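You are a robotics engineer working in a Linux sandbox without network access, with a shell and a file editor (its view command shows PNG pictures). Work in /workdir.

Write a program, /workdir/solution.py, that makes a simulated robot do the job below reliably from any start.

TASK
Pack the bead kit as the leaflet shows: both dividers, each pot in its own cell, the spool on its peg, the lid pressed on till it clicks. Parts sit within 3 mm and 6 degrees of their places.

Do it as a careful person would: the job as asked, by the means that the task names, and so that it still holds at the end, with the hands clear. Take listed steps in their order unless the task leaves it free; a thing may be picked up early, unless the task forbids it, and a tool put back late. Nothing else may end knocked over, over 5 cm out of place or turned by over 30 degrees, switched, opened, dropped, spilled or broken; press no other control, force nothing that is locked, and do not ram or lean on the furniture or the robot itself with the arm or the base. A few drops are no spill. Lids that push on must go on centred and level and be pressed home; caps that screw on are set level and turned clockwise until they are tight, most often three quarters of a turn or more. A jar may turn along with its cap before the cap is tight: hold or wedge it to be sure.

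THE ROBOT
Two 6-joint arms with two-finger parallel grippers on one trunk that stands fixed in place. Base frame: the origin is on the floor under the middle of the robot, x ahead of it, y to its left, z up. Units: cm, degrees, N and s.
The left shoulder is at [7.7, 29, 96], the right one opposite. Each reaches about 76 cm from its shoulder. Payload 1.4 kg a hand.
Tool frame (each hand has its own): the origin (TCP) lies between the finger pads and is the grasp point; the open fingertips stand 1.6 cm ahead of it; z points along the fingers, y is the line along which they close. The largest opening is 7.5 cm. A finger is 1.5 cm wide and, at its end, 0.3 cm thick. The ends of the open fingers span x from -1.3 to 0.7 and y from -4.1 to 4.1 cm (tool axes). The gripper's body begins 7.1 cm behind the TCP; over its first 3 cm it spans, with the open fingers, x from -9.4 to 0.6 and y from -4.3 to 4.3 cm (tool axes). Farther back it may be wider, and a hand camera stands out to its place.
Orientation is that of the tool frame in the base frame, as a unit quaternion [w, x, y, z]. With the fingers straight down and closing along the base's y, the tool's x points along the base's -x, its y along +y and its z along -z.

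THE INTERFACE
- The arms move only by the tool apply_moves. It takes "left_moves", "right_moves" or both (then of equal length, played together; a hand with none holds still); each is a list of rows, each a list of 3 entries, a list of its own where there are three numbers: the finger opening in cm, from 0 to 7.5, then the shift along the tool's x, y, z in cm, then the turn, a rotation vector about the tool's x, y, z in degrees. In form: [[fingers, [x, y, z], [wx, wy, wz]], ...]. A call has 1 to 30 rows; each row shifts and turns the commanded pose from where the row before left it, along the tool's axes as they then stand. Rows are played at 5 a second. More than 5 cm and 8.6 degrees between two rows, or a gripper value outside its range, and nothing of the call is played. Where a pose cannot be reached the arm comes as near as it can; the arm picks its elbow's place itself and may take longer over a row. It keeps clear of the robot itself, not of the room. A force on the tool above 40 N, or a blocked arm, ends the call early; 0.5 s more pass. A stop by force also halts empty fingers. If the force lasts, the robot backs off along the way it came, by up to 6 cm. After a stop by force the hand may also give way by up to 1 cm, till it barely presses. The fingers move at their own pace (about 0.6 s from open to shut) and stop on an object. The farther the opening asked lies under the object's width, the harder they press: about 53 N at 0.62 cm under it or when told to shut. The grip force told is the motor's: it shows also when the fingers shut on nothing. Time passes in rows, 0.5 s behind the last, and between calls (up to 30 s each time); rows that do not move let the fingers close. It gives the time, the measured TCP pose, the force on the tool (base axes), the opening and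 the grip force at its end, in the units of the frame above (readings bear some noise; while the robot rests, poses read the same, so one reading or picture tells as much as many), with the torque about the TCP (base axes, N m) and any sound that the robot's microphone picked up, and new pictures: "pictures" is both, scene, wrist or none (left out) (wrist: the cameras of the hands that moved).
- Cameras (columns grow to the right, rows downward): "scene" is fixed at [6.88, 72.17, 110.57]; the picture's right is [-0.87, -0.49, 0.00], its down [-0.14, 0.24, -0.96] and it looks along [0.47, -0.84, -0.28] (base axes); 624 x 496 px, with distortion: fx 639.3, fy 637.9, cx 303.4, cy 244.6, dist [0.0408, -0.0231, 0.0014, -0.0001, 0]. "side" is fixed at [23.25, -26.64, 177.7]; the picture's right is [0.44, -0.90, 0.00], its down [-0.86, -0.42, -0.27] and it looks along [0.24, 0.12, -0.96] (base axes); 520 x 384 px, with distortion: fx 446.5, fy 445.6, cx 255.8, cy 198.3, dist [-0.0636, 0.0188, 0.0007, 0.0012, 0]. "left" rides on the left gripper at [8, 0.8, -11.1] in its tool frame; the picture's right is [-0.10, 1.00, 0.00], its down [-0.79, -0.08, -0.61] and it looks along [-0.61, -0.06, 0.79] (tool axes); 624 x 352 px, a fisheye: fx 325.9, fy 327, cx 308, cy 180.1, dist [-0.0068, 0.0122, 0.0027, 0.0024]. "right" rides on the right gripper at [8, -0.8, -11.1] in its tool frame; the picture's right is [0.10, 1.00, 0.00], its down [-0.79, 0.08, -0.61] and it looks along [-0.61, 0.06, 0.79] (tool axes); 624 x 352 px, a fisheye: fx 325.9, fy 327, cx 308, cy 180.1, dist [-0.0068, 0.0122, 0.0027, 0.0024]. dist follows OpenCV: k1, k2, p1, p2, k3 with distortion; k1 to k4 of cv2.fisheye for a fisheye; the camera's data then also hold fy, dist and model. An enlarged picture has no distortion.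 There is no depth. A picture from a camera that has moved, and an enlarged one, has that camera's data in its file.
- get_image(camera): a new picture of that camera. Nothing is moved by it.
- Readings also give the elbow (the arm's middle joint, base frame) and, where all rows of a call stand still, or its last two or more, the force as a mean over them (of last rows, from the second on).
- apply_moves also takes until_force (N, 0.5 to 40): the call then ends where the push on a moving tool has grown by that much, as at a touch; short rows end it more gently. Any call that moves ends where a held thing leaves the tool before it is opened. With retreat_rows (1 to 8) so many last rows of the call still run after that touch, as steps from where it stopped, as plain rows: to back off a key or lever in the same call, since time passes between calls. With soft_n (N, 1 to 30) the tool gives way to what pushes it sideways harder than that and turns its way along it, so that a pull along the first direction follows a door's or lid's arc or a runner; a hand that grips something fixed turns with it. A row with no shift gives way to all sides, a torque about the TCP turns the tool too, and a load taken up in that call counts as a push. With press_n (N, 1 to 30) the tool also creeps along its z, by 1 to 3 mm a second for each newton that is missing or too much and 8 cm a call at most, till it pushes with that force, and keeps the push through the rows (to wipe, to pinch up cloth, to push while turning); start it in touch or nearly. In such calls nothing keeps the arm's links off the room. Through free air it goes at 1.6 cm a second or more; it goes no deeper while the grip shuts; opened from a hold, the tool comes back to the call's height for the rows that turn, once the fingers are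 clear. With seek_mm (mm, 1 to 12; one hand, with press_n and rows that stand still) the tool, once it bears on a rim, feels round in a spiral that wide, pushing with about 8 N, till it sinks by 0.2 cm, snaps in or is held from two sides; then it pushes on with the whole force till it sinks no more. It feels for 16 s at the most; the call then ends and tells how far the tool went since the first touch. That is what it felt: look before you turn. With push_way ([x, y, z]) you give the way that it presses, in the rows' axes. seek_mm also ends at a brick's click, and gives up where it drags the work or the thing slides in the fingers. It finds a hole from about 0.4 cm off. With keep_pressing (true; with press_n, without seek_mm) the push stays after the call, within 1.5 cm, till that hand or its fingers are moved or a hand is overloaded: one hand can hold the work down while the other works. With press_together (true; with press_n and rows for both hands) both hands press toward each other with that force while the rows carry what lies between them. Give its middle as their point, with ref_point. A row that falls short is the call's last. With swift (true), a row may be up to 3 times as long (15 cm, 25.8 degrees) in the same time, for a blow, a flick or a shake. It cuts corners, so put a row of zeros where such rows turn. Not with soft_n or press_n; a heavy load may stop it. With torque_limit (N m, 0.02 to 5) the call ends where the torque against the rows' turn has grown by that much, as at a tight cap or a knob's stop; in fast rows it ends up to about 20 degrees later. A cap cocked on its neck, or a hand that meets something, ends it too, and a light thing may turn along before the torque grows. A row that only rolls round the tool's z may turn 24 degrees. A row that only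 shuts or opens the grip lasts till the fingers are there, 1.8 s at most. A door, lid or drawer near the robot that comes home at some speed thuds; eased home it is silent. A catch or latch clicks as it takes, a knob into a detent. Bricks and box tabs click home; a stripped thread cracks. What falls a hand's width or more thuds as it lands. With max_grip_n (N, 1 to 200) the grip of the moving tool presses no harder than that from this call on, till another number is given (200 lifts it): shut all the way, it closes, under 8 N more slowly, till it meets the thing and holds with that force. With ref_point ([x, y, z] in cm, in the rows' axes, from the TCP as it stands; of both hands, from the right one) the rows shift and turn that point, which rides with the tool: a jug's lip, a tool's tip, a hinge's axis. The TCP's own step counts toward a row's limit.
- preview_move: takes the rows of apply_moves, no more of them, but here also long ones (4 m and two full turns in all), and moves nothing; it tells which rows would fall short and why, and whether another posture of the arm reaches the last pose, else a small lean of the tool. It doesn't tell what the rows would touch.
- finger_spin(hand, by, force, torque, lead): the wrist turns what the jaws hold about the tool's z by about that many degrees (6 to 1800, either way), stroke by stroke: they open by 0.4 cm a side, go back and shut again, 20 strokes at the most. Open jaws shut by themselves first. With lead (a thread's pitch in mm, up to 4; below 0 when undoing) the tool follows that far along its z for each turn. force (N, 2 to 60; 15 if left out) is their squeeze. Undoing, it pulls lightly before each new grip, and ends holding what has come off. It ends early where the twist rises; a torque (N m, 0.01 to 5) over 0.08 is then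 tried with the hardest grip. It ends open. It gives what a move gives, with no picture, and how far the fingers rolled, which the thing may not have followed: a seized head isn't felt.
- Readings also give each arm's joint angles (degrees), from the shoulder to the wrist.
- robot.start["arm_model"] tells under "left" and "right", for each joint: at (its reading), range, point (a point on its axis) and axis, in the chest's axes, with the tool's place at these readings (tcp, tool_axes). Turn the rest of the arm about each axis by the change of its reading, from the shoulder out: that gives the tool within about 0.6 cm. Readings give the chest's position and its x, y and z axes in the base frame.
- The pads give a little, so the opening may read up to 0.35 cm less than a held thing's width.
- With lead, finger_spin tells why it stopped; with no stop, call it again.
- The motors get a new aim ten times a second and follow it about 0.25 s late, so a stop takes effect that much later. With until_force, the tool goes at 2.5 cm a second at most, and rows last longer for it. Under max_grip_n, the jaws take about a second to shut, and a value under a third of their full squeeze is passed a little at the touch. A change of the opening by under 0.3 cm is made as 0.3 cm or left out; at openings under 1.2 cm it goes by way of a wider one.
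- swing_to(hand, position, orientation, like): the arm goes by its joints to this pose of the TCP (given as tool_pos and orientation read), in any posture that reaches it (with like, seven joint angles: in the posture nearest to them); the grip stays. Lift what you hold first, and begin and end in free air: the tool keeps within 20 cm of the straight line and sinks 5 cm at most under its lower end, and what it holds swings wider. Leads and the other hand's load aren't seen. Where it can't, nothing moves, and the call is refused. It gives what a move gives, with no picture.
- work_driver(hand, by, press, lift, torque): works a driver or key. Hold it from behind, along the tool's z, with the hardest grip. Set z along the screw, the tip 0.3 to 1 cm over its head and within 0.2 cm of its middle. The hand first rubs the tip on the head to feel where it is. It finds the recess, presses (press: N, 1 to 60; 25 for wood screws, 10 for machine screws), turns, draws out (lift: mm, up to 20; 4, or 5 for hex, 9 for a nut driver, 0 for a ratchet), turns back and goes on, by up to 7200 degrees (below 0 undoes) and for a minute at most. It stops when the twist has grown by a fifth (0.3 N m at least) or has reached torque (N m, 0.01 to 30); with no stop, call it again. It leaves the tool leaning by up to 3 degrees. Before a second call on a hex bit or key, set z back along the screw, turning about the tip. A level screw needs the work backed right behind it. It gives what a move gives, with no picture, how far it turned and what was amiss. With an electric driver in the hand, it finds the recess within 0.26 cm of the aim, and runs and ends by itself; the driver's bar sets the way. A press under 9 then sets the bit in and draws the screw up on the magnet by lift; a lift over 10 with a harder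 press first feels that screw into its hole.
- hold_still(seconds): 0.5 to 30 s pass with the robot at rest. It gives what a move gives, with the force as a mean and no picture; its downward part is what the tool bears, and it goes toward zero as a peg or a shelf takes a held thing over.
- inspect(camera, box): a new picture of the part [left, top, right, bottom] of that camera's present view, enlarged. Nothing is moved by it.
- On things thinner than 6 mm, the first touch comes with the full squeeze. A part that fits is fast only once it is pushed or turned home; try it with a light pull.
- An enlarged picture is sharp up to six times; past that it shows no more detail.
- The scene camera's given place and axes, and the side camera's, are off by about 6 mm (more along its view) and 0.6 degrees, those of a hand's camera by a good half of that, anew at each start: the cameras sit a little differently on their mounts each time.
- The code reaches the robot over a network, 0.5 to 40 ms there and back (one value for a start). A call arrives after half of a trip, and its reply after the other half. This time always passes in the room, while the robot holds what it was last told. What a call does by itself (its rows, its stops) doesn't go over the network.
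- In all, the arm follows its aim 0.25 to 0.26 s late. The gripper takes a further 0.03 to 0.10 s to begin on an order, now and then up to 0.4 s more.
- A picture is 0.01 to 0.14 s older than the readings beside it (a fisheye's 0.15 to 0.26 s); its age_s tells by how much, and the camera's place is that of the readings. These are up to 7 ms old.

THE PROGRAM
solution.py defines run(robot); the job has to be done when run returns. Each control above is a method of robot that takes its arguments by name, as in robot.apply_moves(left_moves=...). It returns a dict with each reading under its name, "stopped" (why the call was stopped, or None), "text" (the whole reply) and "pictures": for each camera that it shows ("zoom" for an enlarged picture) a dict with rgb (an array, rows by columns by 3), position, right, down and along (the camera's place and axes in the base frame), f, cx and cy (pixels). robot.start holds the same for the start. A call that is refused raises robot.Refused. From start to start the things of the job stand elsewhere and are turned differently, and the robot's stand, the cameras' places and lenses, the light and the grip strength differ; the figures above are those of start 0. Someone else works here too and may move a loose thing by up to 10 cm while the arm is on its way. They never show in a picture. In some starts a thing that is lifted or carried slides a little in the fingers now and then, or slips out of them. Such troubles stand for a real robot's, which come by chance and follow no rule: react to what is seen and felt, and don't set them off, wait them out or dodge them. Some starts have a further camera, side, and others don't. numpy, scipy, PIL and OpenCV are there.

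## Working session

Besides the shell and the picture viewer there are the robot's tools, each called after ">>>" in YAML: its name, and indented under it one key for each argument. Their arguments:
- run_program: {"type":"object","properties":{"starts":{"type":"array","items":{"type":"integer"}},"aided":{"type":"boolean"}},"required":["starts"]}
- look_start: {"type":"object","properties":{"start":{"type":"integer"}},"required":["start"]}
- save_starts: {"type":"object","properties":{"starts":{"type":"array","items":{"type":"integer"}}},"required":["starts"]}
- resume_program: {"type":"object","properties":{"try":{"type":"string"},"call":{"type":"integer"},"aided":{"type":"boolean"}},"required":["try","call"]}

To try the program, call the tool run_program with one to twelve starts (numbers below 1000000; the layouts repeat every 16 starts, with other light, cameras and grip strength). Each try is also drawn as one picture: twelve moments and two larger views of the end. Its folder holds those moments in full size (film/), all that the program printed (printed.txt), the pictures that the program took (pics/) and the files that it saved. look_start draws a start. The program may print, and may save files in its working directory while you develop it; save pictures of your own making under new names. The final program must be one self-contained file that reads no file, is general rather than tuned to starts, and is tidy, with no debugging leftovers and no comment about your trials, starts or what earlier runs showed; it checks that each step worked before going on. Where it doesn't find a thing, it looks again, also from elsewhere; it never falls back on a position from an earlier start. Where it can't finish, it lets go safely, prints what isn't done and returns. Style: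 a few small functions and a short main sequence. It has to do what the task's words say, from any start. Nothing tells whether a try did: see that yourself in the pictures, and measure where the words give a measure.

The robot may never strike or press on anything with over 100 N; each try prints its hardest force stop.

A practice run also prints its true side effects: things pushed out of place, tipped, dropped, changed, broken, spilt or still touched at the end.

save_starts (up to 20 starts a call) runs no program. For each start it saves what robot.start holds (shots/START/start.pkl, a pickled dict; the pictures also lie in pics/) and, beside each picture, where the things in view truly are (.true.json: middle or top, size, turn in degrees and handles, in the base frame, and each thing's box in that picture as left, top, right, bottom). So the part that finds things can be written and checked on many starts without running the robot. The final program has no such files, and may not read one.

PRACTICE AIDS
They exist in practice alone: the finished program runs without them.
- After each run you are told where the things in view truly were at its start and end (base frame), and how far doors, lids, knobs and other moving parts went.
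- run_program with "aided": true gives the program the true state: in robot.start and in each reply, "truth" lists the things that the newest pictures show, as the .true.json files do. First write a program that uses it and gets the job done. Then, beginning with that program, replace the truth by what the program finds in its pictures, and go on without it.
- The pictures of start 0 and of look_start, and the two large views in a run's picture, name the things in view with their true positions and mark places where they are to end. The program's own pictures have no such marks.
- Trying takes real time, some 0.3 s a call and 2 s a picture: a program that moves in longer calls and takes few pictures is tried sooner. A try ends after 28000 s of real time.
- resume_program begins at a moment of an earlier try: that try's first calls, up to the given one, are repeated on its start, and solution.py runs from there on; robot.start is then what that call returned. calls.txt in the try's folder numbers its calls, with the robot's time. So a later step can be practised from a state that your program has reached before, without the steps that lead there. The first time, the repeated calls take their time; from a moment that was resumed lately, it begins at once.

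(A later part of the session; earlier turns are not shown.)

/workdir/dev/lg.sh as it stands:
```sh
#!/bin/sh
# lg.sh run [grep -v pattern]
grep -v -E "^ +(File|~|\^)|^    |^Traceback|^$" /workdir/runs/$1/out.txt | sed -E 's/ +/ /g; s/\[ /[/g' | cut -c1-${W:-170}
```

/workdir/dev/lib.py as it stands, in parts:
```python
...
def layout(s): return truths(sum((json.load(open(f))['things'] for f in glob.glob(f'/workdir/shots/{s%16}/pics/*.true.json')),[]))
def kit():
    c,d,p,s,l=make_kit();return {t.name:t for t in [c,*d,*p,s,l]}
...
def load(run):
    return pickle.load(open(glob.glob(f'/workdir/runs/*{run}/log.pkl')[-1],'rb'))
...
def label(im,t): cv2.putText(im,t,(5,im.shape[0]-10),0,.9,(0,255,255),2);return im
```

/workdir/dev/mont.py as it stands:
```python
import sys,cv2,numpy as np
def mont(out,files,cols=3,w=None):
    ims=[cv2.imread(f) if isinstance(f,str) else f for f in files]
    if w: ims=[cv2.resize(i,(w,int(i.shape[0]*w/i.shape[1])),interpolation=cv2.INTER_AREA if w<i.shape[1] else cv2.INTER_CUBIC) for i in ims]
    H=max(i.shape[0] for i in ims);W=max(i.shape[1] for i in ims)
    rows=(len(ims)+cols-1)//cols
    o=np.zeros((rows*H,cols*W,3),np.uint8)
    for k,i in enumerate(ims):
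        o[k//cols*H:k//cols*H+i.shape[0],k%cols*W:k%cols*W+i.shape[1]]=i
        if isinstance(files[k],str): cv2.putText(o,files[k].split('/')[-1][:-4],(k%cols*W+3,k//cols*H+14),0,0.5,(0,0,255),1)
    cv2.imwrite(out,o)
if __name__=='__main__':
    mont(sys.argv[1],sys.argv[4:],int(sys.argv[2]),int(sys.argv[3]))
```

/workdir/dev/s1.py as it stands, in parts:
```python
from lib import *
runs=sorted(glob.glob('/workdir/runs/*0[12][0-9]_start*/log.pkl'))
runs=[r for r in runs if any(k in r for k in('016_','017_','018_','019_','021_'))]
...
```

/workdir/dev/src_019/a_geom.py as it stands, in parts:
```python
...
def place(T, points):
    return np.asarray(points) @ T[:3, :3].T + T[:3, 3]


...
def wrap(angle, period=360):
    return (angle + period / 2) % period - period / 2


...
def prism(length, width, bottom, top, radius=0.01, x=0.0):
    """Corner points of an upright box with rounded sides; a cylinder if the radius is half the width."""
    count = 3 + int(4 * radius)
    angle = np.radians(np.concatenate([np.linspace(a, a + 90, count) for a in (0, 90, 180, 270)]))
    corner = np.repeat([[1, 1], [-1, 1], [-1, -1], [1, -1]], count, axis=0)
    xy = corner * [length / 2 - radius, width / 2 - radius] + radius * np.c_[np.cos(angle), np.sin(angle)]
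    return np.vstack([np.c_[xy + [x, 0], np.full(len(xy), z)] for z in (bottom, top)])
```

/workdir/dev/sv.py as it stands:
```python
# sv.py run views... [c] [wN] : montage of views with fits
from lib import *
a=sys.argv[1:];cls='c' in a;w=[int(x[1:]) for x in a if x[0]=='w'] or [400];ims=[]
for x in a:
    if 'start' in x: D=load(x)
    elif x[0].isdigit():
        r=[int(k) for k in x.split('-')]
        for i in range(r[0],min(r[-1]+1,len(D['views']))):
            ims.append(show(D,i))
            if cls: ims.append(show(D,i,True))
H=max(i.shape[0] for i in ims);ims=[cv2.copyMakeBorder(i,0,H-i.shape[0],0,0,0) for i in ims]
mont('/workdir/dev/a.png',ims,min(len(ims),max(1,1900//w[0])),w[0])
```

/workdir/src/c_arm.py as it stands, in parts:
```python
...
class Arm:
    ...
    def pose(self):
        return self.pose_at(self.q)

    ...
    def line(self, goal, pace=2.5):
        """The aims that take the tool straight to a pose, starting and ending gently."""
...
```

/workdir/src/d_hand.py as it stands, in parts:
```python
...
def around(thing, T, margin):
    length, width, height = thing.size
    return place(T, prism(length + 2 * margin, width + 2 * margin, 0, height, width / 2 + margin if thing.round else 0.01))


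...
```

```bash
cd /workdir; W=200 dev/lg.sh 021_start22 | sed -n '368,600p' | grep -v ' find ' | cut -c1-200
```

```text
 969 c630 v193 SEEN spool [0.02 0.09 0.02 0.18 0.13 104.78] change [0.03 0.00 -0.02 0.05 -0.06 -0.00] support 0.85
 982 c638 v194 case left [-0.09 -0.09 -0.08 0.29 -0.10 -0.03] support 0.96
 982 c639 v195 case right [-0.82 0.22 -0.29 -0.40 0.60 -0.14] support 0.92
 982 c639 v195 CHECK yellow pot [0.02 -0.00 -0.02 0.01 0.01 -0.00] 0.91
 982 c639 v195 CHECK blue pot [-0.14 0.03 -0.01 0.02 -0.02 0.00] 0.88
 982 c639 v195 CHECK pink pot [0.08 -0.02 -0.00 0.01 0.01 -0.00] 0.80
 982 c639 v195 CHECK orange pot [-0.01 -0.08 -0.02 0.01 0.00 -0.00] 0.99
 982 c639 v195 CHECK spool [0.04 0.07 -0.01 0.05 0.03 -0.00] 0.86
 982 c639 v195 SNAP pack lid
 982 c639 v195 plan lid 10 None
 982 c639 v195 plan lid 8.16 ('left', array([46.00, -9.00, 0.00]), 'pitch', 60)
 995 c643 v196 sight lid [64.85 36.85 74.14 0.08 -0.08 62.51] moved [1.25 1.85 0.43] score 0.55 support 0.51
 995 c643 v196 plan lid 10.24 ('left', array([46.00, -9.00, 0.00]), 'pitch', 60)
 997 c645 v197 sight lid [64.89 37.19 74.17 0.17 -0.23 62.71] moved [0.03 0.33 0.03] score 0.53 support 0.39
1004 c648 v197 gripped 1.32 [0.20 0.30 -0.08 -0.34 0.23 0.32] q [5.39 70.36 50.76 28.98 143.96 47.24]
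1019 c656 v197 set down [0.12 -0.12 -0.02 0.14 -0.03 0.17]
1024 c660 v197 plan lid 13.55 ('right', array([46.20, 8.87, 59.23]), 'pitch', 20)
1045 c667 v198 sight lid [45.43 -8.81 73.89 -0.19 0.29 -0.19] moved [-0.45 0.08 0.12] score 0.73 support 0.46
1052 c670 v198 gripped 1.32 [0.25 -0.01 -0.02 -0.00 0.20 0.17] q [29.24 41.52 90.47 31.45 99.66 28.49]
1054 c672 v198 SNAP put_on 
1060 c674 v198 TROUBLE a pose is beyond the right arm
1074 c681 v198 set down [-0.13 -0.18 -0.04 -0.20 0.12 0.03]
1123 c704 v205 case left [0.33 -0.02 -0.05 0.35 0.02 -0.05] support 0.95
1123 c705 v206 case right [-0.03 0.30 0.11 -0.38 0.27 -0.18] support 0.94
1123 c705 v206 CHECK yellow pot [0.03 -0.00 -0.02 0.01 0.01 0.00] 0.90
1123 c705 v206 CHECK blue pot [-0.14 0.04 -0.01 0.03 -0.02 0.00] 0.85
1123 c705 v206 CHECK pink pot [0.29 0.09 -0.00 0.00 0.00 -0.00] 0.77
1123 c705 v206 CHECK orange pot [-0.00 -0.08 -0.02 0.01 0.01 -0.00] 0.99
1123 c705 v206 CHECK spool [0.04 0.07 -0.01 0.05 0.03 0.00] 0.87
1123 c705 v206 SNAP pack pink pot
1123 c705 v206 plan pink pot 6.06 ('left', array([47.58, 7.27, -30.77]), 'pitch', 20)
1130 c708 v207 sight pink pot [47.67 6.86 74.19 -0.05 -0.08 -75.39] moved [0.16 -0.11 0.05] score 0.81 support 0.91
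1136 c711 v207 gripped 3.59 [-0.01 0.12 0.02 -0.07 -0.02 0.11] q [27.02 51.97 73.12 46.07 75.60 -49.74]
1139 c713 v207 SNAP set_in 
1148 c718 v208 case left [0.19 0.02 0.08 0.14 0.15 -0.12] support 0.94
1148 c719 v209 case right [-0.15 0.21 0.00 -0.16 -0.10 -0.17] support 0.79
1148 c719 v209 SEEN pink pot [0.11 -0.40 4.97 -0.30 -0.12 90.20] change [-0.06 0.00 -0.01 -0.22 0.18 -0.00] support 0.78
1151 c720 v209 AIM [-1.97 -0.11 -0.15] away [-0.00 -0.03 -2.41 -0.01 0.03 -0.18] q [28.15 44.78 74.95 44.87 89.83 -5.72]
1152 c722 v210 case left [0.02 0.03 -0.02 0.05 0.00 0.03] support 0.94
1152 c723 v211 case right [-0.16 0.16 0.09 -0.61 0.13 -0.11] support 0.83
1152 c723 v211 SEEN pink pot [0.02 0.35 3.20 0.49 -0.46 89.99] change [0.01 -0.05 -0.04 0.03 0.18 -0.00] support 0.80
1152 c723 v211 AIM [0.15 0.11 -0.03] away [-0.29 0.20 -0.70 0.29 0.53 0.01] q [28.10 46.06 76.84 40.97 89.72 -5.91]
1154 c725 v212 case left [-0.02 -0.03 -0.02 0.01 -0.01 -0.02] support 0.88
1154 c726 v213 case right [-0.20 0.14 0.10 -0.26 -0.12 -0.17] support 0.69
1154 c726 v213 SEEN pink pot [0.02 -0.30 1.57 -1.04 0.55 89.98] change [-0.00 0.03 0.02 -0.23 0.13 0.00] support 0.87
1154 c726 v213 AIM [-2.10 0.03 0.01] away [0.26 -0.13 -1.57 -0.25 -1.03 0.02] q [28.13 47.57 77.88 39.91 89.72 -5.91]
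1156 c728 v214 case left [-0.00 -0.05 0.01 0.08 -0.07 -0.05] support 0.89
1156 c729 v215 case right [-0.15 0.24 0.12 -0.78 0.16 -0.02] support 0.93
1156 c729 v215 SEEN pink pot [-0.09 0.34 0.82 0.77 -0.42 90.09] change [0.01 -0.04 -0.04 0.15 0.09 -0.00] support 0.90
1156 c729 v215 AIM [-0.05 -0.19 -0.03] away [-0.34 0.10 -0.82 0.20 0.76 -0.09] q [28.23 47.66 79.83 35.97 90.14 -5.89]
1158 c731 v216 case left [-0.01 -0.01 -0.03 -0.01 0.03 -0.01] support 0.85
1158 c732 v217 case right [-0.18 0.18 0.12 -0.31 0.00 -0.11] support 0.75
1158 c732 v217 SEEN pink pot [-0.17 0.01 0.02 0.12 0.07 90.11] change [-0.02 0.06 0.04 -0.12 0.17 0.00] support 0.76
1158 c732 v217 AIM [0.02 -0.43 0.05] away [-0.09 -0.14 -0.02 -0.09 0.09 -0.11] q [28.22 48.40 80.50 35.13 90.16 -5.91]
1162 c736 v218 case left [-0.12 0.04 0.02 -0.04 0.12 -0.02] support 0.88
1162 c737 v219 case right [0.01 0.25 0.09 -0.72 -0.01 -0.01] support 0.91
1162 c737 v219 SEEN pink pot [0.06 0.15 0.17 0.24 -0.21 89.97] change [-0.06 -0.09 -0.01 0.22 0.03 -0.00] support 0.92
1162 c737 v219 AIM [0.14 0.17 -0.03] away [-0.10 0.13 -0.17 0.14 0.25 0.03] q [28.22 48.19 80.47 35.18 89.70 -5.91]
1164 c739 v220 case left [0.09 -0.03 -0.05 0.00 -0.08 0.03] support 0.86
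1164 c740 v221 case right [-0.15 0.14 0.15 -0.28 -0.00 -0.13] support 0.78
1164 c740 v221 SEEN pink pot [-0.04 0.01 0.01 -0.24 -0.00 89.96] change [0.05 0.11 0.01 -0.14 0.10 0.00] support 0.73
1178 c748 v222 case left [-0.06 0.15 -0.05 0.14 -0.10 0.12] support 0.93
1178 c749 v223 case right [-0.08 0.22 0.13 -0.58 0.08 -0.08] support 0.91
1178 c749 v223 CHECK yellow pot [0.01 -0.01 -0.00 0.01 0.01 -0.00] 0.91
1178 c749 v223 CHECK blue pot [-0.16 -0.02 -0.00 0.02 -0.00 -0.00] 0.87
1178 c749 v223 CHECK orange pot [-0.02 -0.08 -0.01 0.01 -0.01 -0.00] 0.99
1178 c749 v223 CHECK spool [0.03 0.07 -0.01 0.05 0.03 0.00] 0.86
1178 c749 v223 CHECK pink pot [0.04 0.08 0.01 0.01 0.01 0.00] 0.81
1178 c749 v223 SNAP pack lid
1178 c749 v223 plan lid 10 None
1178 c749 v223 plan lid 3.49 ('right', array([42.00, -12.00, 90.00]), 'pitch', 0)
1187 c752 v224 sight lid [46.14 -28.63 73.86 -0.14 0.21 0.40] moved [-0.06 -0.03 0.10] score 0.74 support 0.39
1194 c755 v224 gripped 1.32 [0.09 -0.05 -0.13 0.03 0.17 0.07] q [2.14 49.74 76.07 55.23 90.26 2.42]
1208 c763 v224 set down [-0.07 -0.00 -0.00 -0.36 0.36 0.05]
1214 c767 v224 plan lid 12.09 ('right', array([46.05, 8.74, 59.06]), 'pitch', 20)
1219 c771 v225 sight lid [42.30 -11.96 73.92 -0.22 0.06 89.62] moved [0.20 -0.00 0.16] score 0.67 support 0.44
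1225 c774 v225 gripped 1.32 [-0.05 -0.11 -0.23 0.19 -0.09 -0.08] q [23.97 36.97 98.61 37.41 72.07 -63.60]
1228 c776 v225 SNAP put_on 
1230 c777 v225 TROUBLE a pose is beyond the right arm
1242 c784 v225 set down [-0.07 -0.09 -0.01 0.05 -0.00 -0.01]
1291 c805 v232 case left [0.57 -0.07 -0.02 0.36 0.03 0.05] support 0.94
1291 c806 v233 case right [0.31 0.21 0.11 -0.35 0.29 -0.06] support 0.92
1291 c806 v233 CHECK yellow pot [0.03 -0.01 -0.02 0.01 0.01 -0.00] 0.91
1291 c806 v233 CHECK blue pot [-0.15 -0.02 -0.01 0.03 -0.01 0.00] 0.87
1291 c806 v233 CHECK orange pot [-0.01 -0.08 -0.03 0.00 0.01 -0.00] 0.98
1291 c806 v233 CHECK spool [0.03 0.07 -0.01 0.06 0.02 0.00] 0.82
1291 c806 v233 CHECK pink pot [0.05 0.09 -0.00 0.00 0.01 -0.00] 0.83
1291 c806 v233 SNAP pack lid
1291 c806 v233 plan lid 9.80 ('right', array([45.55, 8.85, 59.06]), 'pitch', 20)
1298 c809 v234 sight lid [46.51 -28.77 73.83 -0.09 0.37 0.39] moved [-0.29 -0.77 0.07] score 0.73 support 0.42
1305 c812 v234 gripped 1.32 [0.06 -0.07 -0.11 0.07 -0.11 0.04] q [2.04 33.86 104.88 22.75 90.41 2.27]
1308 c814 v234 SNAP put_on 
1318 c818 v235 case left [0.67 -0.09 -0.05 0.46 -0.27 0.08] support 0.98
1318 c818 v235 SEEN lid [1.12 -0.42 2.85 -0.58 -0.18 0.08] change [0.48 -0.40 -0.01 -0.07 -0.01 0.21] support 0.15
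1318 c818 v235 TROUBLE the lid is not where it was held
1332 c825 v235 set down [-0.51 -0.05 -1.05 0.01 1.33 0.07]
1380 c847 v242 case left [0.54 0.03 0.01 0.36 -0.01 0.09] support 0.94
1380 c848 v243 case right [0.28 0.32 0.11 -0.27 0.31 -0.18] support 0.92
1380 c848 v243 CHECK yellow pot [0.11 -0.10 -0.01 0.01 0.01 0.00] 0.90
1380 c848 v243 CHECK blue pot [-0.15 -0.02 -0.01 0.03 -0.02 -0.00] 0.91
1380 c848 v243 CHECK orange pot [-0.01 -0.08 -0.02 0.01 0.00 -0.00] 0.99
1380 c848 v243 CHECK spool [0.04 0.08 -0.01 0.05 0.03 -0.00] 0.88
1380 c848 v243 CHECK pink pot [0.07 -0.06 0.00 0.01 0.01 -0.00] 0.85
1380 c848 v243 SNAP pack lid
1380 c848 v243 plan lid 9.84 ('right', array([45.65, 8.75, 59.06]), 'pitch', 20)
1387 c851 v244 sight lid [46.39 -28.82 73.81 -0.08 0.30 0.04] moved [-0.01 -0.42 0.05] score 0.73 support 0.48
1395 c855 v244 gripped 1.32 [-0.01 0.05 -0.01 0.07 0.04 -0.08] q [1.78 33.24 105.83 22.19 90.43 2.49]
1398 c857 v244 SNAP put_on 
1408 c861 v245 case left [0.67 0.04 0.03 0.44 -0.28 0.12] support 0.96
1408 c861 v245 SEEN lid [0.08 0.34 3.05 -0.99 -0.41 -0.09] change [-0.44 0.52 -0.04 -0.31 0.05 -0.01] support 0.56
1408 c861 v245 TROUBLE a pose is beyond the right arm
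1424 c869 v245 set down [-0.78 0.03 -0.39 0.13 0.77 0.18]
1473 c892 v252 case left [0.37 -0.03 -0.01 0.31 0.07 0.14] support 0.95
1473 c893 v253 case right [-0.03 0.37 0.08 -0.28 0.29 0.11] support 0.91
1473 c893 v253 CHECK yellow pot [0.11 -0.10 -0.01 0.01 0.01 0.00] 0.91
1473 c893 v253 CHECK blue pot [-0.16 -0.02 -0.00 0.02 -0.01 0.00] 0.89
1473 c893 v253 CHECK orange pot [-0.02 -0.08 -0.01 0.01 0.01 -0.00] 0.97
1473 c893 v253 CHECK spool [0.04 0.07 -0.01 0.05 0.03 -0.00] 0.88
1473 c893 v253 CHECK pink pot [0.07 -0.06 0.00 0.01 -0.00 -0.00] 0.85
1473 c893 v253 SNAP pack lid
1473 c893 v253 plan lid 10 None
1473 c893 v253 plan lid 3.49 ('right', array([42.00, -12.00, 90.00]), 'pitch', 0)
1482 c896 v254 sight lid [47.08 -29.43 73.84 -0.14 0.20 0.10] moved [-0.12 -0.03 0.08] score 0.73 support 0.42
1488 c899 v254 gripped 1.32 [0.07 -0.01 -0.17 0.02 0.04 0.08] q [1.04 52.00 71.96 57.21 90.26 1.61]
1502 c907 v254 set down [-0.21 0.02 -0.24 -0.24 0.59 0.12]
1507 c911 v254 plan lid 11.35 ('right', array([45.75, 8.85, 59.06]), 'pitch', 20)
1512 c915 v255 sight lid [42.34 -12.03 73.94 -0.22 0.05 89.43] moved [0.07 -0.03 0.18] score 0.68 support 0.41
1519 c918 v255 gripped 1.32 [0.09 0.01 -0.01 0.01 0.14 -0.11] q [23.81 36.67 98.42 37.61 71.93 -63.46]
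1522 c920 v255 SNAP put_on 
1523 c921 v255 TROUBLE a pose is beyond the right arm
1536 c928 v255 set down [-0.18 -0.05 -0.27 -0.03 0.38 0.18]
1582 c949 v262 case left [0.70 0.09 0.00 0.41 -0.04 -2.72] support 0.94
1582 c950 v263 case right [0.50 0.39 0.28 -0.14 0.15 -3.19] support 0.93
1582 c950 v263 CHECK yellow pot [0.13 -0.10 -0.02 0.01 0.01 -0.00] 0.90
1582 c950 v263 CHECK blue pot [-0.16 -0.01 -0.01 0.03 -0.02 -0.00] 0.87
1582 c950 v263 CHECK orange pot [-0.00 -0.08 -0.02 0.01 0.01 -0.00] 0.98
1582 c950 v263 CHECK spool [0.03 0.08 -0.01 0.05 0.02 -0.00] 0.84
1582 c950 v263 CHECK pink pot [0.08 -0.06 -0.01 0.01 0.00 -0.00] 0.85
1582 c950 v263 SNAP pack lid
1582 c950 v263 plan lid 9.45 ('right', array([45.45, 8.75, 62.06]), 'pitch', 20)
1589 c953 v264 sight lid [46.49 -28.80 73.84 -0.10 0.33 0.09] moved [-0.11 -0.80 0.08] score 0.75 support 0.43
1596 c956 v264 gripped 1.32 [0.06 -0.06 -0.10 0.04 0.13 -0.10] q [1.99 33.60 105.31 22.30 90.53 2.65]
1598 c958 v264 SNAP put_on 
1609 c962 v265 case left [0.81 0.10 -0.02 0.40 -0.36 -2.66] support 0.86
1609 c962 v265 SEEN lid [-0.11 0.54 3.03 -0.72 1.09 0.80] change [-0.74 0.60 -0.23 -0.11 2.01 1.01] support 0.46
1612 c963 v265 AIM [-1.11 0.22 0.03] away [0.10 -0.04 -1.51 -0.50 0.58 -0.11] q [43.56 66.60 32.68 61.47 83.70 -15.72]
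1616 c968 v266 case left [0.81 0.13 -0.00 0.51 -0.34 -2.70] support 0.97
1616 c968 v266 SEEN lid [0.46 -0.24 2.13 -0.78 -0.41 0.70] change [0.02 -0.17 0.11 -0.12 -0.73 0.71] support 0.46
1616 c968 v266 AIM [-0.17 -0.06 0.78] away [-0.29 -0.25 -1.49 -1.33 1.58 -0.71] q [43.60 67.02 32.63 60.52 83.94 -15.65]
1620 c972 v267 case left [0.82 0.12 -0.02 0.51 -0.33 -2.69] support 0.98
1620 c972 v267 SEEN lid [-0.13 0.07 1.88 -0.15 0.07 0.72] change [-0.31 0.09 -0.05 0.15 -0.06 0.88] support 0.56
1620 c972 v267 AIM [-1.38 0.20 0.70] away [0.26 0.12 -1.17 -1.19 0.80 -0.73] q [43.63 66.88 33.27 60.59 84.00 -14.71]
1628 c980 v268 case left [0.57 0.03 -0.01 0.49 -0.32 -2.52] support 0.97
1628 c980 v268 SEEN lid [-0.12 0.13 0.76 0.47 -0.37 -0.12] change [0.56 -0.09 -0.50 0.09 -2.50 0.01] support 0.48
1628 c980 v268 AIM [-0.61 0.09 -0.16] away [0.21 0.14 -0.11 -1.87 0.47 0.13] q [43.69 70.42 27.35 64.99 84.48 -13.92]
1631 c983 v269 case left [0.56 0.03 -0.03 0.52 -0.36 -2.52] support 0.95
1631 c983 v269 SEEN lid [0.70 -0.12 3.36 -0.29 -3.09 -0.02] change [0.00 0.05 -0.02 0.13 -0.17 0.11] support 0.62
1631 c983 v269 AIM [-0.74 0.18 -0.10] away [-0.39 -0.46 -3.11 -3.92 2.41 0.02] q [43.67 67.65 27.30 65.12 84.48 -13.91]
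1644 c995 v270 case left [0.57 0.07 -0.01 0.54 -0.34 -2.50] support 0.97
1644 c995 v270 SEEN lid [0.02 0.05 1.86 0.12 -1.26 -0.11] change [-0.11 0.03 -0.05 0.05 0.38 0.07] support 0.56
1644 c995 v270 AIM [-1.11 0.01 -0.13] away [0.06 0.05 -1.35 -2.50 1.18 0.12] q [43.67 68.22 29.20 64.13 84.66 -13.80]
1652 c1003 v271 case left [0.57 0.08 -0.02 0.55 -0.32 -2.51] support 0.98
1652 c1003 v271 SEEN lid [-0.02 0.05 1.67 0.21 -1.02 -0.08] change [-0.05 0.03 -0.05 0.16 0.44 0.06] support 0.57
1652 c1003 v271 AIM [-1.05 0.00 -0.09] away [0.09 0.09 -1.12 -2.32 1.00 0.08] q [43.66 67.46 31.08 62.79 84.67 -13.80]
1656 c1007 v272 case left [0.57 0.07 -0.04 0.52 -0.34 -2.53] support 0.97
1656 c1007 v272 SEEN lid [0.11 0.00 1.26 0.18 -1.26 -0.08] change [0.17 -0.04 0.02 -0.05 -0.31 0.03] support 0.54
1656 c1007 v272 AIM [-0.50 -0.01 -0.09] away [-0.02 -0.01 -0.75 -2.52 1.14 0.09] q [43.63 67.42 32.10 61.88 84.68 -13.79]
1658 c1010 v273 case left [0.59 0.05 -0.08 0.53 -0.34 -2.52] support 0.97
1658 c1010 v273 SEEN lid [-0.06 0.05 0.88 0.29 -0.96 -0.09] change [0.10 -0.05 0.13 -0.04 -0.23 -0.02] support 0.50
1660 c1012 v274 case left [0.55 -0.02 -0.06 0.54 -0.33 -2.55] support 0.97
1660 c1012 v274 SEEN lid [0.01 0.11 0.25 0.14 -0.64 -0.04] change [-0.04 0.08 -0.01 -0.22 0.13 0.03] support 0.52
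1664 c1014 v274 PUSH 8 [-0.23 0.08 0.07 0.04 -0.59 -0.09]
1665 c1015 v274 PUSH 14 [-0.24 0.24 -0.11 -0.03 -0.47 0.12]
1667 c1016 v274 !! None ['heard: snap']
1667 c1016 v274 PUSH 20 snap [-0.26 0.25 -0.34 0.01 -0.39 0.13]
1672 c1019 v274 TROUBLE a pose is beyond the right arm
1678 c1024 v274 TROUBLE a pose is beyond the right arm
1678 c1024 v274 end
```

```bash
cd /workdir; grep -h 'case to' runs/*019_start*/out.txt runs/*021_start*/out.txt | cut -c1-150; ls runs | tail -8; cat dev/u6.py
```

```text
 167 c76 v29 case to [  47.67    8.63   74.16    0.00    0.00  152.85] cost 4.81 []
 309 c163 v57 case to [  46.66    6.50   73.99    0.00    0.00 -123.69] cost 5.51 ['blue pot']
 244 c113 v45 case to [  43.38    1.17   73.96    0.00    0.00  142.37] cost 2.55 ['orange pot']
 416 c215 v74 case to [  41.91    4.32   73.46    0.00    0.00 -129.45] cost 0.24 []
 175 c77 v29 case to [  41.80    0.08   73.83    0.00    0.00  140.11] cost 2.12 ['pink pot']
 355 c175 v54 case to [  41.42    4.30   73.76    0.00    0.00 -129.89] cost 2.12 ['spool']
 171 c76 v29 case to [ 42.73  -3.01  74.04   0.00   0.00 138.06] cost 3.28 ['blue pot']
 353 c176 v55 case to [41.59 -3.31 73.95  0.00  0.00 50.42] cost 3.80 []
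 176 c78 v29 case to [ 38.64  -2.10  74.27   0.00   0.00 135.49] cost 0.00 []
 324 c165 v57 case to [  38.60    2.14   74.01    0.00    0.00 -134.51] cost 2.00 ['spool']
 170 c75 v29 case to [ 39.19  -1.05  74.12   0.00   0.00 136.92] cost 0.00 []
 315 c162 v57 case to [  41.02    2.22   73.82    0.00    0.00 -132.27] cost 0.29 []
 162 c79 v31 case to [  46.71    9.70   73.71    0.00    0.00  154.39] cost 5.06 []
 326 c177 v65 case to [  45.55    8.57   73.76    0.00    0.00 -121.12] cost 5.70 ['blue pot']
 162 c79 v31 case to [  42.56    6.43   73.79    0.00    0.00  148.49] cost 2.92 ['yellow pot']
 360 c192 v64 case to [  40.65    9.50   73.80    0.00    0.00 -123.39] cost 0.44 []
 162 c78 v31 case to [ 42.24  -2.00  73.71   0.00   0.00 138.21] cost 2.12 ['orange pot']
 360 c196 v68 case to [  41.96    3.27   73.75    0.00    0.00 -130.84] cost 2.01 ['spool']
 166 c79 v31 case to [  46.53    3.38   73.79    0.00    0.00  147.32] cost 2.50 []
 323 c167 v61 case to [  45.79    3.41   73.82    0.00    0.00 -126.60] cost 3.40 []
 165 c79 v31 case to [  46.55    3.42   73.86    0.00    0.00  148.32] cost 2.15 []
 324 c176 v65 case to [  45.57    7.55   73.82    0.00    0.00 -121.65] cost 2.14 []
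 170 c80 v31 case to [ 37.61  -3.14  74.00   0.00   0.00 134.57] cost 0.00 []
 333 c176 v63 case to [  37.63    1.11   73.97    0.00    0.00 -135.29] cost 2.00 ['spool']
 444 c232 v73 case to [  37.63    1.11   73.97    0.00    0.00 -135.29] cost 0.00 []
020_start31
020_start33
021_start22
021_start25
021_start26
021_start30
021_start31
021_start33
import lib
from lib import *
class R: pass
lib.note=lambda *a:0
def desc(w):
    if w is None: return 'NONE'
    h,a,b,hold,wd=w;qa=h.solve(a@inv(hold))[0];qb=h.solve(b@inv(hold))[0]
    return '%s p%d e%d/%d r%d/%d'%(h.side[0],round(np.degrees(np.arccos(-hold[2,2]))),qa[2],qb[2],qa[5],qb[5])
def fshift(B,t,targets):
    w=plan(B,B.hands,t,targets,(0,10,20,30,40,50,55,60),AWKWARD);o.append('[%s %s ->%s]'%(t.name[:3],desc(w),six(w[2])[[0,1,5]].round().astype(int).tolist() if w else ''));t.pose=w[2]
lib.shift=fshift
lib.pick_up=lambda B,t,w:(o.append(t.name[:3]+' '+desc(w)),True)[1]
for s in map(int,sys.argv[1:]):
    r=R();r.start=pickle.load(open('/workdir/shots/%d/start.pkl'%s,'rb'));B=Bench(r);L=layout(s);t0=time.time()
    for t in (B.case,*B.loose): t.pose=L[t.name]
    B.rack.pose=pose(*np.mean([d.pose[:2,3] for d in B.dividers],0),74,rz=90);B.front=B.dividers[0].pose[0,3]-12;o=[]
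    for h in B.hands:
        for v in ((0, 28, 5), (55, 22, -5), (-55, 21, 20)): viewpoint(h,B.case.pose[:3,3],*v)
    try:
      for t in (*B.dividers,*B.pots,B.spool,B.lid):
        if t in B.dividers: turn_case(B,t)
        fetch(B,t,B.hands if t is not B.lid else [min(B.hands, key=lambda hand: abs(wrap(yaw_of(B.case.pose) - hand.bearing(B.case.pose[:2, 3]), 180)))]);B.packed.append(t)
    except Exception as e: o.append('ERR '+repr(e))
    print(s,'%.0fs'%(time.time()-t0),' | '.join(o),flush=True)
```

```bash
cd /workdir/dev; cat > s3.py <<'E'
from lib import *
ims=[]
for s in range(16):
    L=layout(s);K=kit();im=np.full((360,460,3),255,np.uint8)
    px=lambda P:np.int32(np.c_[230-5*P[:,1],360-5*(P[:,0]-10)])
    for n,T in L.items():
        t=K[n];cv2.polylines(im,[cv2.convexHull(px(around(t,T,0)))],True,(0,0,255) if n=='case' else (200,0,200) if n=='lid' else (0,0,0),1)
    c=np.mean([L[k][:2,3] for k in('long divider','short divider')],0)
    cv2.polylines(im,[cv2.convexHull(px(place(pose(*c,rz=90),prism(16,10,0,0))))],True,(0,150,0),1)
    for y,r in((30,45),(-30,50)): cv2.circle(im,tuple(px(np.array([[6,y]]))[0].tolist()),5*r,(255,150,0),1)
    f=L['long divider'][0,3]-12;cv2.line(im,(0,int(360-5*(f-10))),(460,int(360-5*(f-10))),(0,100,200))
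    ims.append(label(im,str(s)))
mont('a.png',ims,4,460)
E
python3 s3.py
```

```text
(no output)
```

View /workdir/dev/a.png

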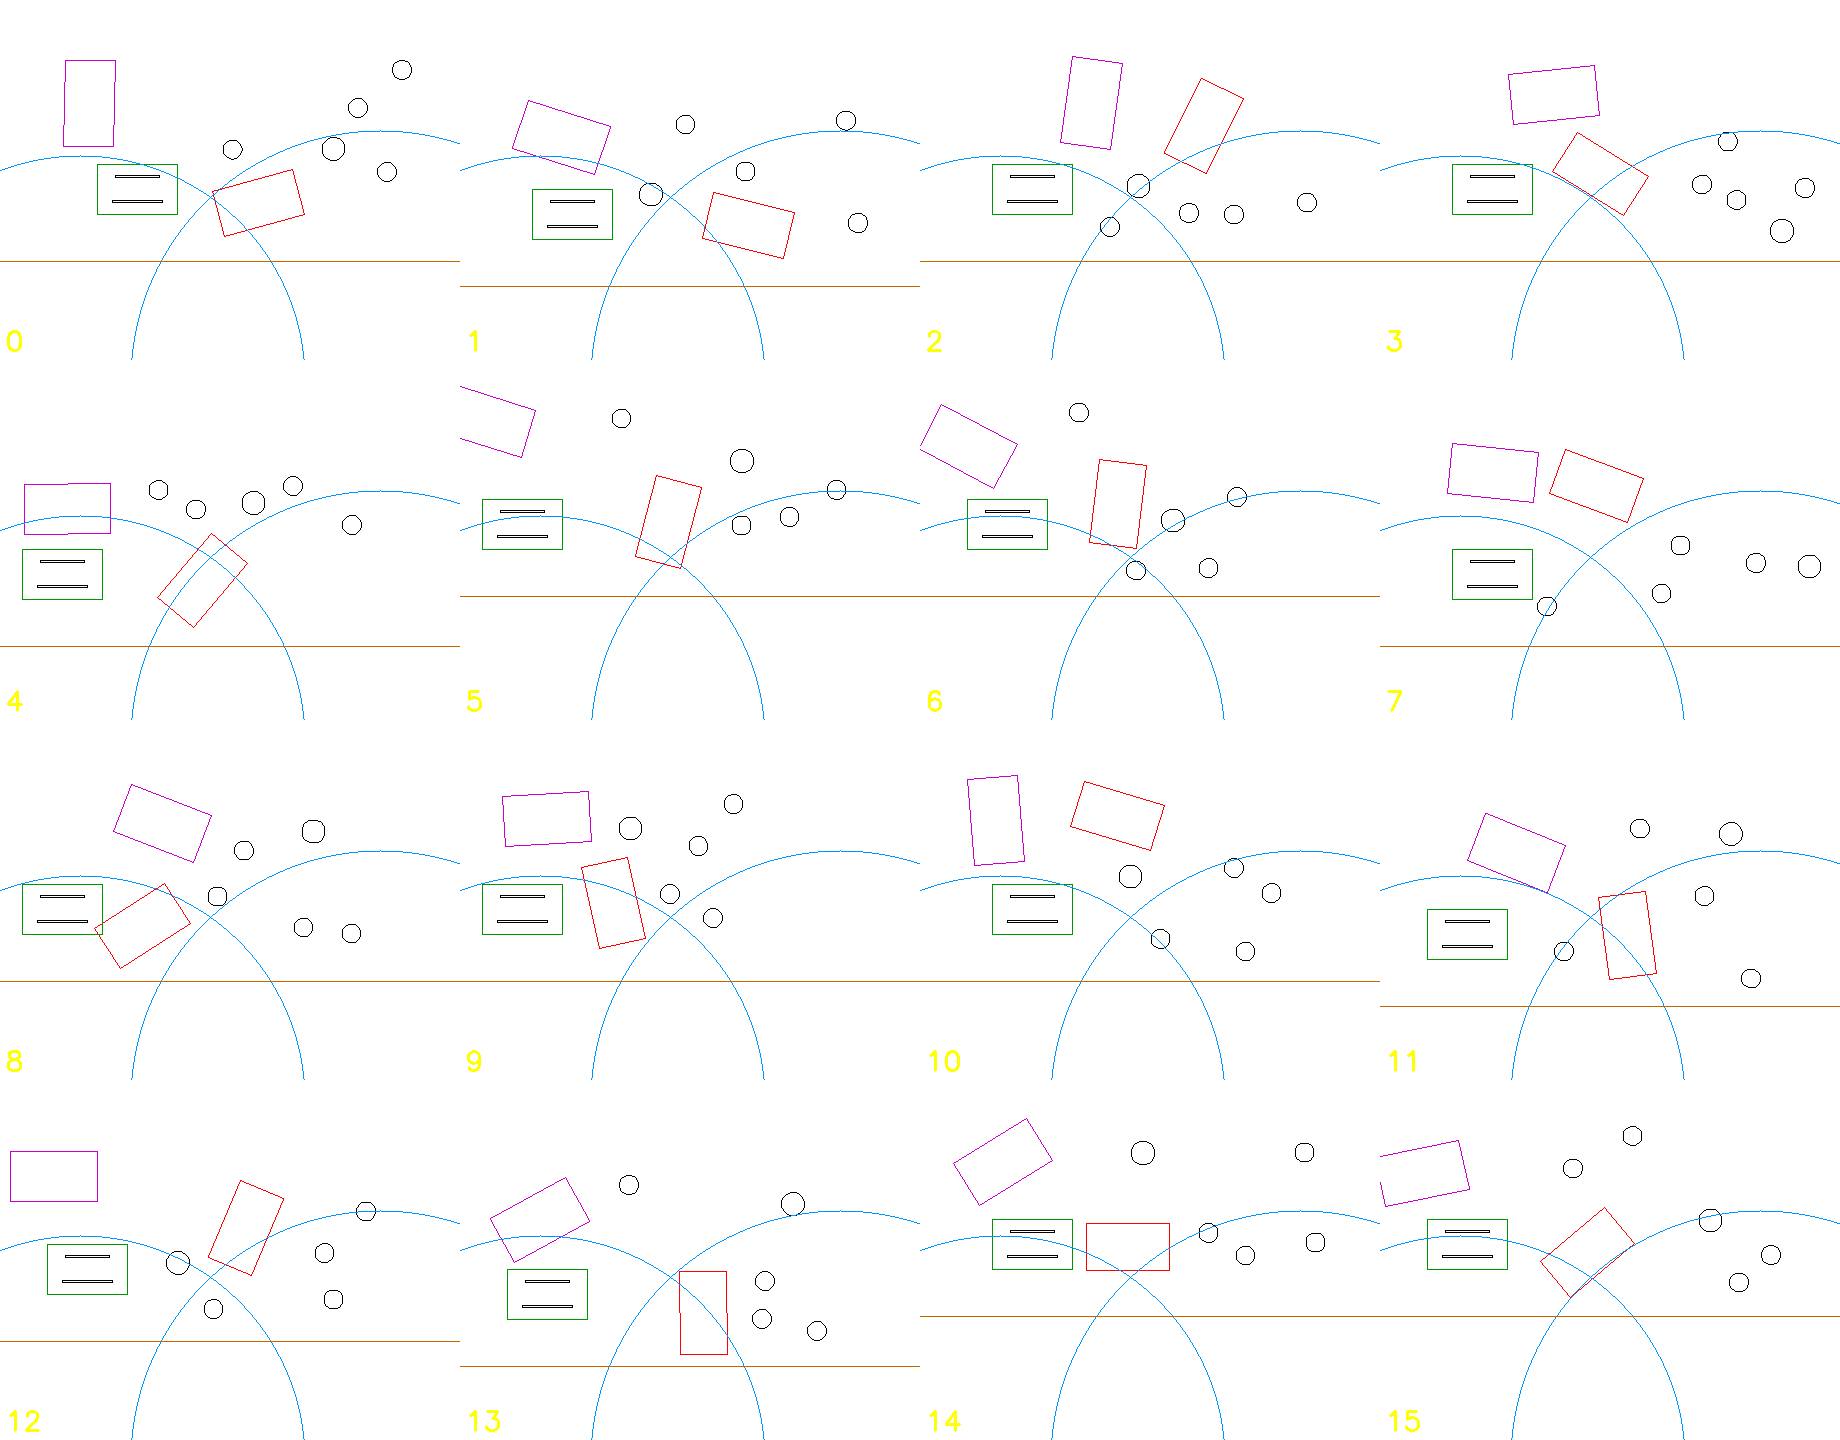

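```bash
cd /workdir/dev; python3 sv.py 021_start22 235 245 265 267 268 269 w620
```

```text
(no output)
```

View /workdir/dev/a.png

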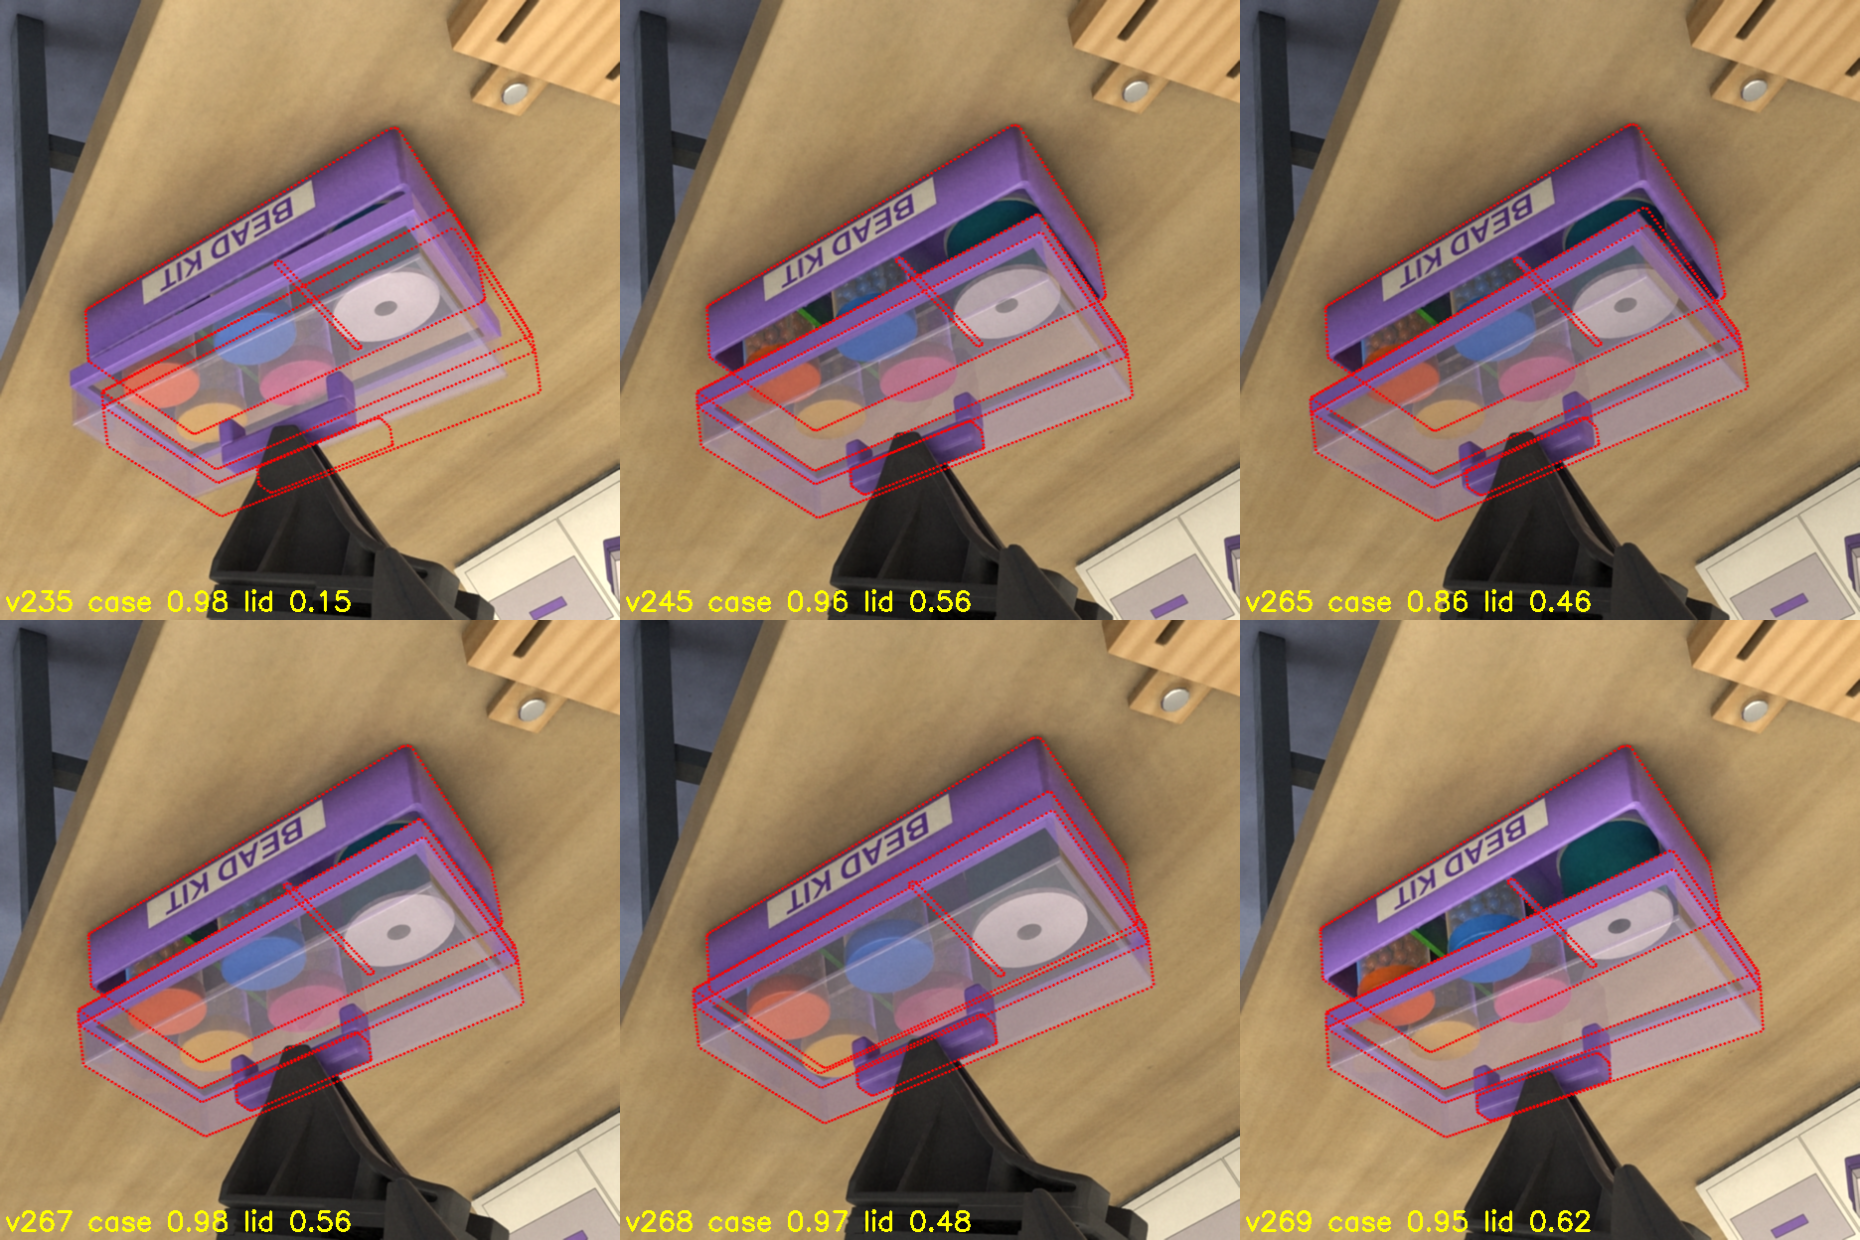

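```bash
cd /workdir/dev; cat fin.py; cat > s4.py <<'E'
from lib import *
for r in sorted(glob.glob('/workdir/runs/*0[12][0-9]_start*/log.pkl')):
    if not any(k in r for k in sys.argv[1:]): continue
    D=pickle.load(open(r,'rb'))
    L=[f for f in D['fits'] if f['name']=='lid' and f['args'][0][0]==0.5]
    if not L: continue
    a=D['views'][L[0]['view']]['truth'];b=D['views'][L[-1]['view']]['truth']
    def rel(t,n):
        c=t['case'];return (pose(rz=-c['yaw'])[:2,:2]@(np.array(t[n]['centre'][:2])-c['centre'][:2]))
    c=a['case'];bearing=np.degrees(np.arctan2(c['centre'][1]+30,c['centre'][0]-6))
    print(r.split('/')[-2],'n',len(L),'r %.0f'%np.hypot(c['centre'][1]+30,c['centre'][0]-6),'rel yaw %.0f'%wrap(c['yaw']-bearing),'case',np.subtract(b['case']['centre'],c['centre'])[:2],b['case']['yaw']-c['yaw'],*[n[:3]+str(rel(b,n)-rel(a,n)) for n in('yellow pot','orange pot','pink pot','blue pot','spool')])
E
python3 s4.py 016_ 017_ 018_ 019_ 021_ | cut -c1-200
```

```text
from lib import *
K=kit()
for run in sys.argv[1:]:
    D=load(run);T={n:truths([t])[n] for n,t in D['truth'].items()};c=T['case']
    ys=[yaw_of(c)]+[yaw_of(c)+wrap(yaw_of(T[n])-yaw_of(c),90) for n in ('long divider','short divider','lid') if norm(T[n][:2,3]-c[:2,3])<4]
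    c=pose(*c[:3,3],rz=np.mean(ys))
    print(run[4:],' '.join('%s %s'%(n[:4],(six(inv(c)@T[n])[:3]-K[n].seat[:3,3]).round(2).tolist()) for n in list(K)[1:]))
    L=[l for l in open(f'/workdir/runs/{run}/out.txt') if 'CHECK' in l][-5:]
    print('     seen',' '.join(l.split('CHECK')[1].split()[0][:4]+str([float(x) for x in l.split('[')[1].split()[:2]]) for l in L))
016_start19 n 1 r 49 rel yaw -173 case [ 0.00  0.00] 0.0 yel[ 0.00  0.00] ora[ 0.00  0.00] pin[ 0.00  0.00] blu[ 0.00  0.00] spo[ 0.00  0.00]
017_start19 n 49 r 49 rel yaw -173 case [-0.10  0.00] 0.0 yel[ 0.08  0.07] ora[-0.14  0.01] pin[-0.00  0.00] blu[-0.07  0.08] spo[ 0.00  0.00]
018_start19 n 48 r 49 rel yaw -173 case [-0.10  0.00] 1.0 yel[ 0.05  0.05] ora[-0.17  0.06] pin[ 0.62  0.09] blu[ 0.04  0.06] spo[ 0.07  0.01]
019_start24 n 3 r 49 rel yaw -174 case [ 0.00  0.00] 0.0 yel[ 0.00  0.00] ora[ 0.00  0.00] pin[ 0.00  0.00] blu[ 0.00  0.00] spo[ 0.00  0.00]
019_start28 n 3 r 49 rel yaw -174 case [ 0.00 -0.10] 0.0 yel[ 0.00  0.00] ora[-0.08 -0.07] pin[ 0.00  0.00] blu[-0.01 -0.14] spo[-0.08 -0.07]
019_start32 n 3 r 44 rel yaw 14 case [-0.10  0.00] 0.0 yel[ 0.06 -0.08] ora[ 0.06 -0.08] pin[ 0.06 -0.08] blu[ 0.06 -0.08] spo[ 0.00  0.00]
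019_start39 n 3 r 47 rel yaw -177 case [ 0.00  0.00] 0.0 yel[ 0.00  0.00] ora[ 0.00  0.00] pin[ 0.00  0.00] blu[ 0.00  0.00] spo[ 0.00  0.00]
021_start22 n 12 r 56 rel yaw -165 case [-0.30 -0.20] 0.0 yel[-0.31 -0.07] ora[-0.22 -0.02] pin[-0.03 -0.14] blu[-0.09 -0.05] spo[-0.09 -0.05]
021_start25 n 3 r 52 rel yaw -174 case [ 0.00  0.00] 0.0 yel[ 0.06 -0.08] ora[ 0.08  0.06] pin[ 0.00  0.00] blu[ 0.00  0.00] spo[ 0.06 -0.08]
021_start26 n 3 r 49 rel yaw -174 case [ 0.00 -0.10] 0.0 yel[ 0.00  0.00] ora[ 0.00 -0.00] pin[ 0.00  0.00] blu[-0.00 -0.00] spo[ 0.00  0.00]
021_start31 n 5 r 54 rel yaw -166 case [ 0.10  0.00] -1.0 yel[-0.04  0.09] ora[ 0.09  0.01] pin[ 0.10 -0.02] blu[ 0.09 -0.08] spo[ 0.08 -0.04]
021_start33 n 3 r 44 rel yaw -180 case [ 0.00  0.00] 0.0 yel[ 0.00  0.00] ora[ 0.00  0.00] pin[ 0.00  0.00] blu[ 0.00  0.00] spo[ 0.00  0.00]
```

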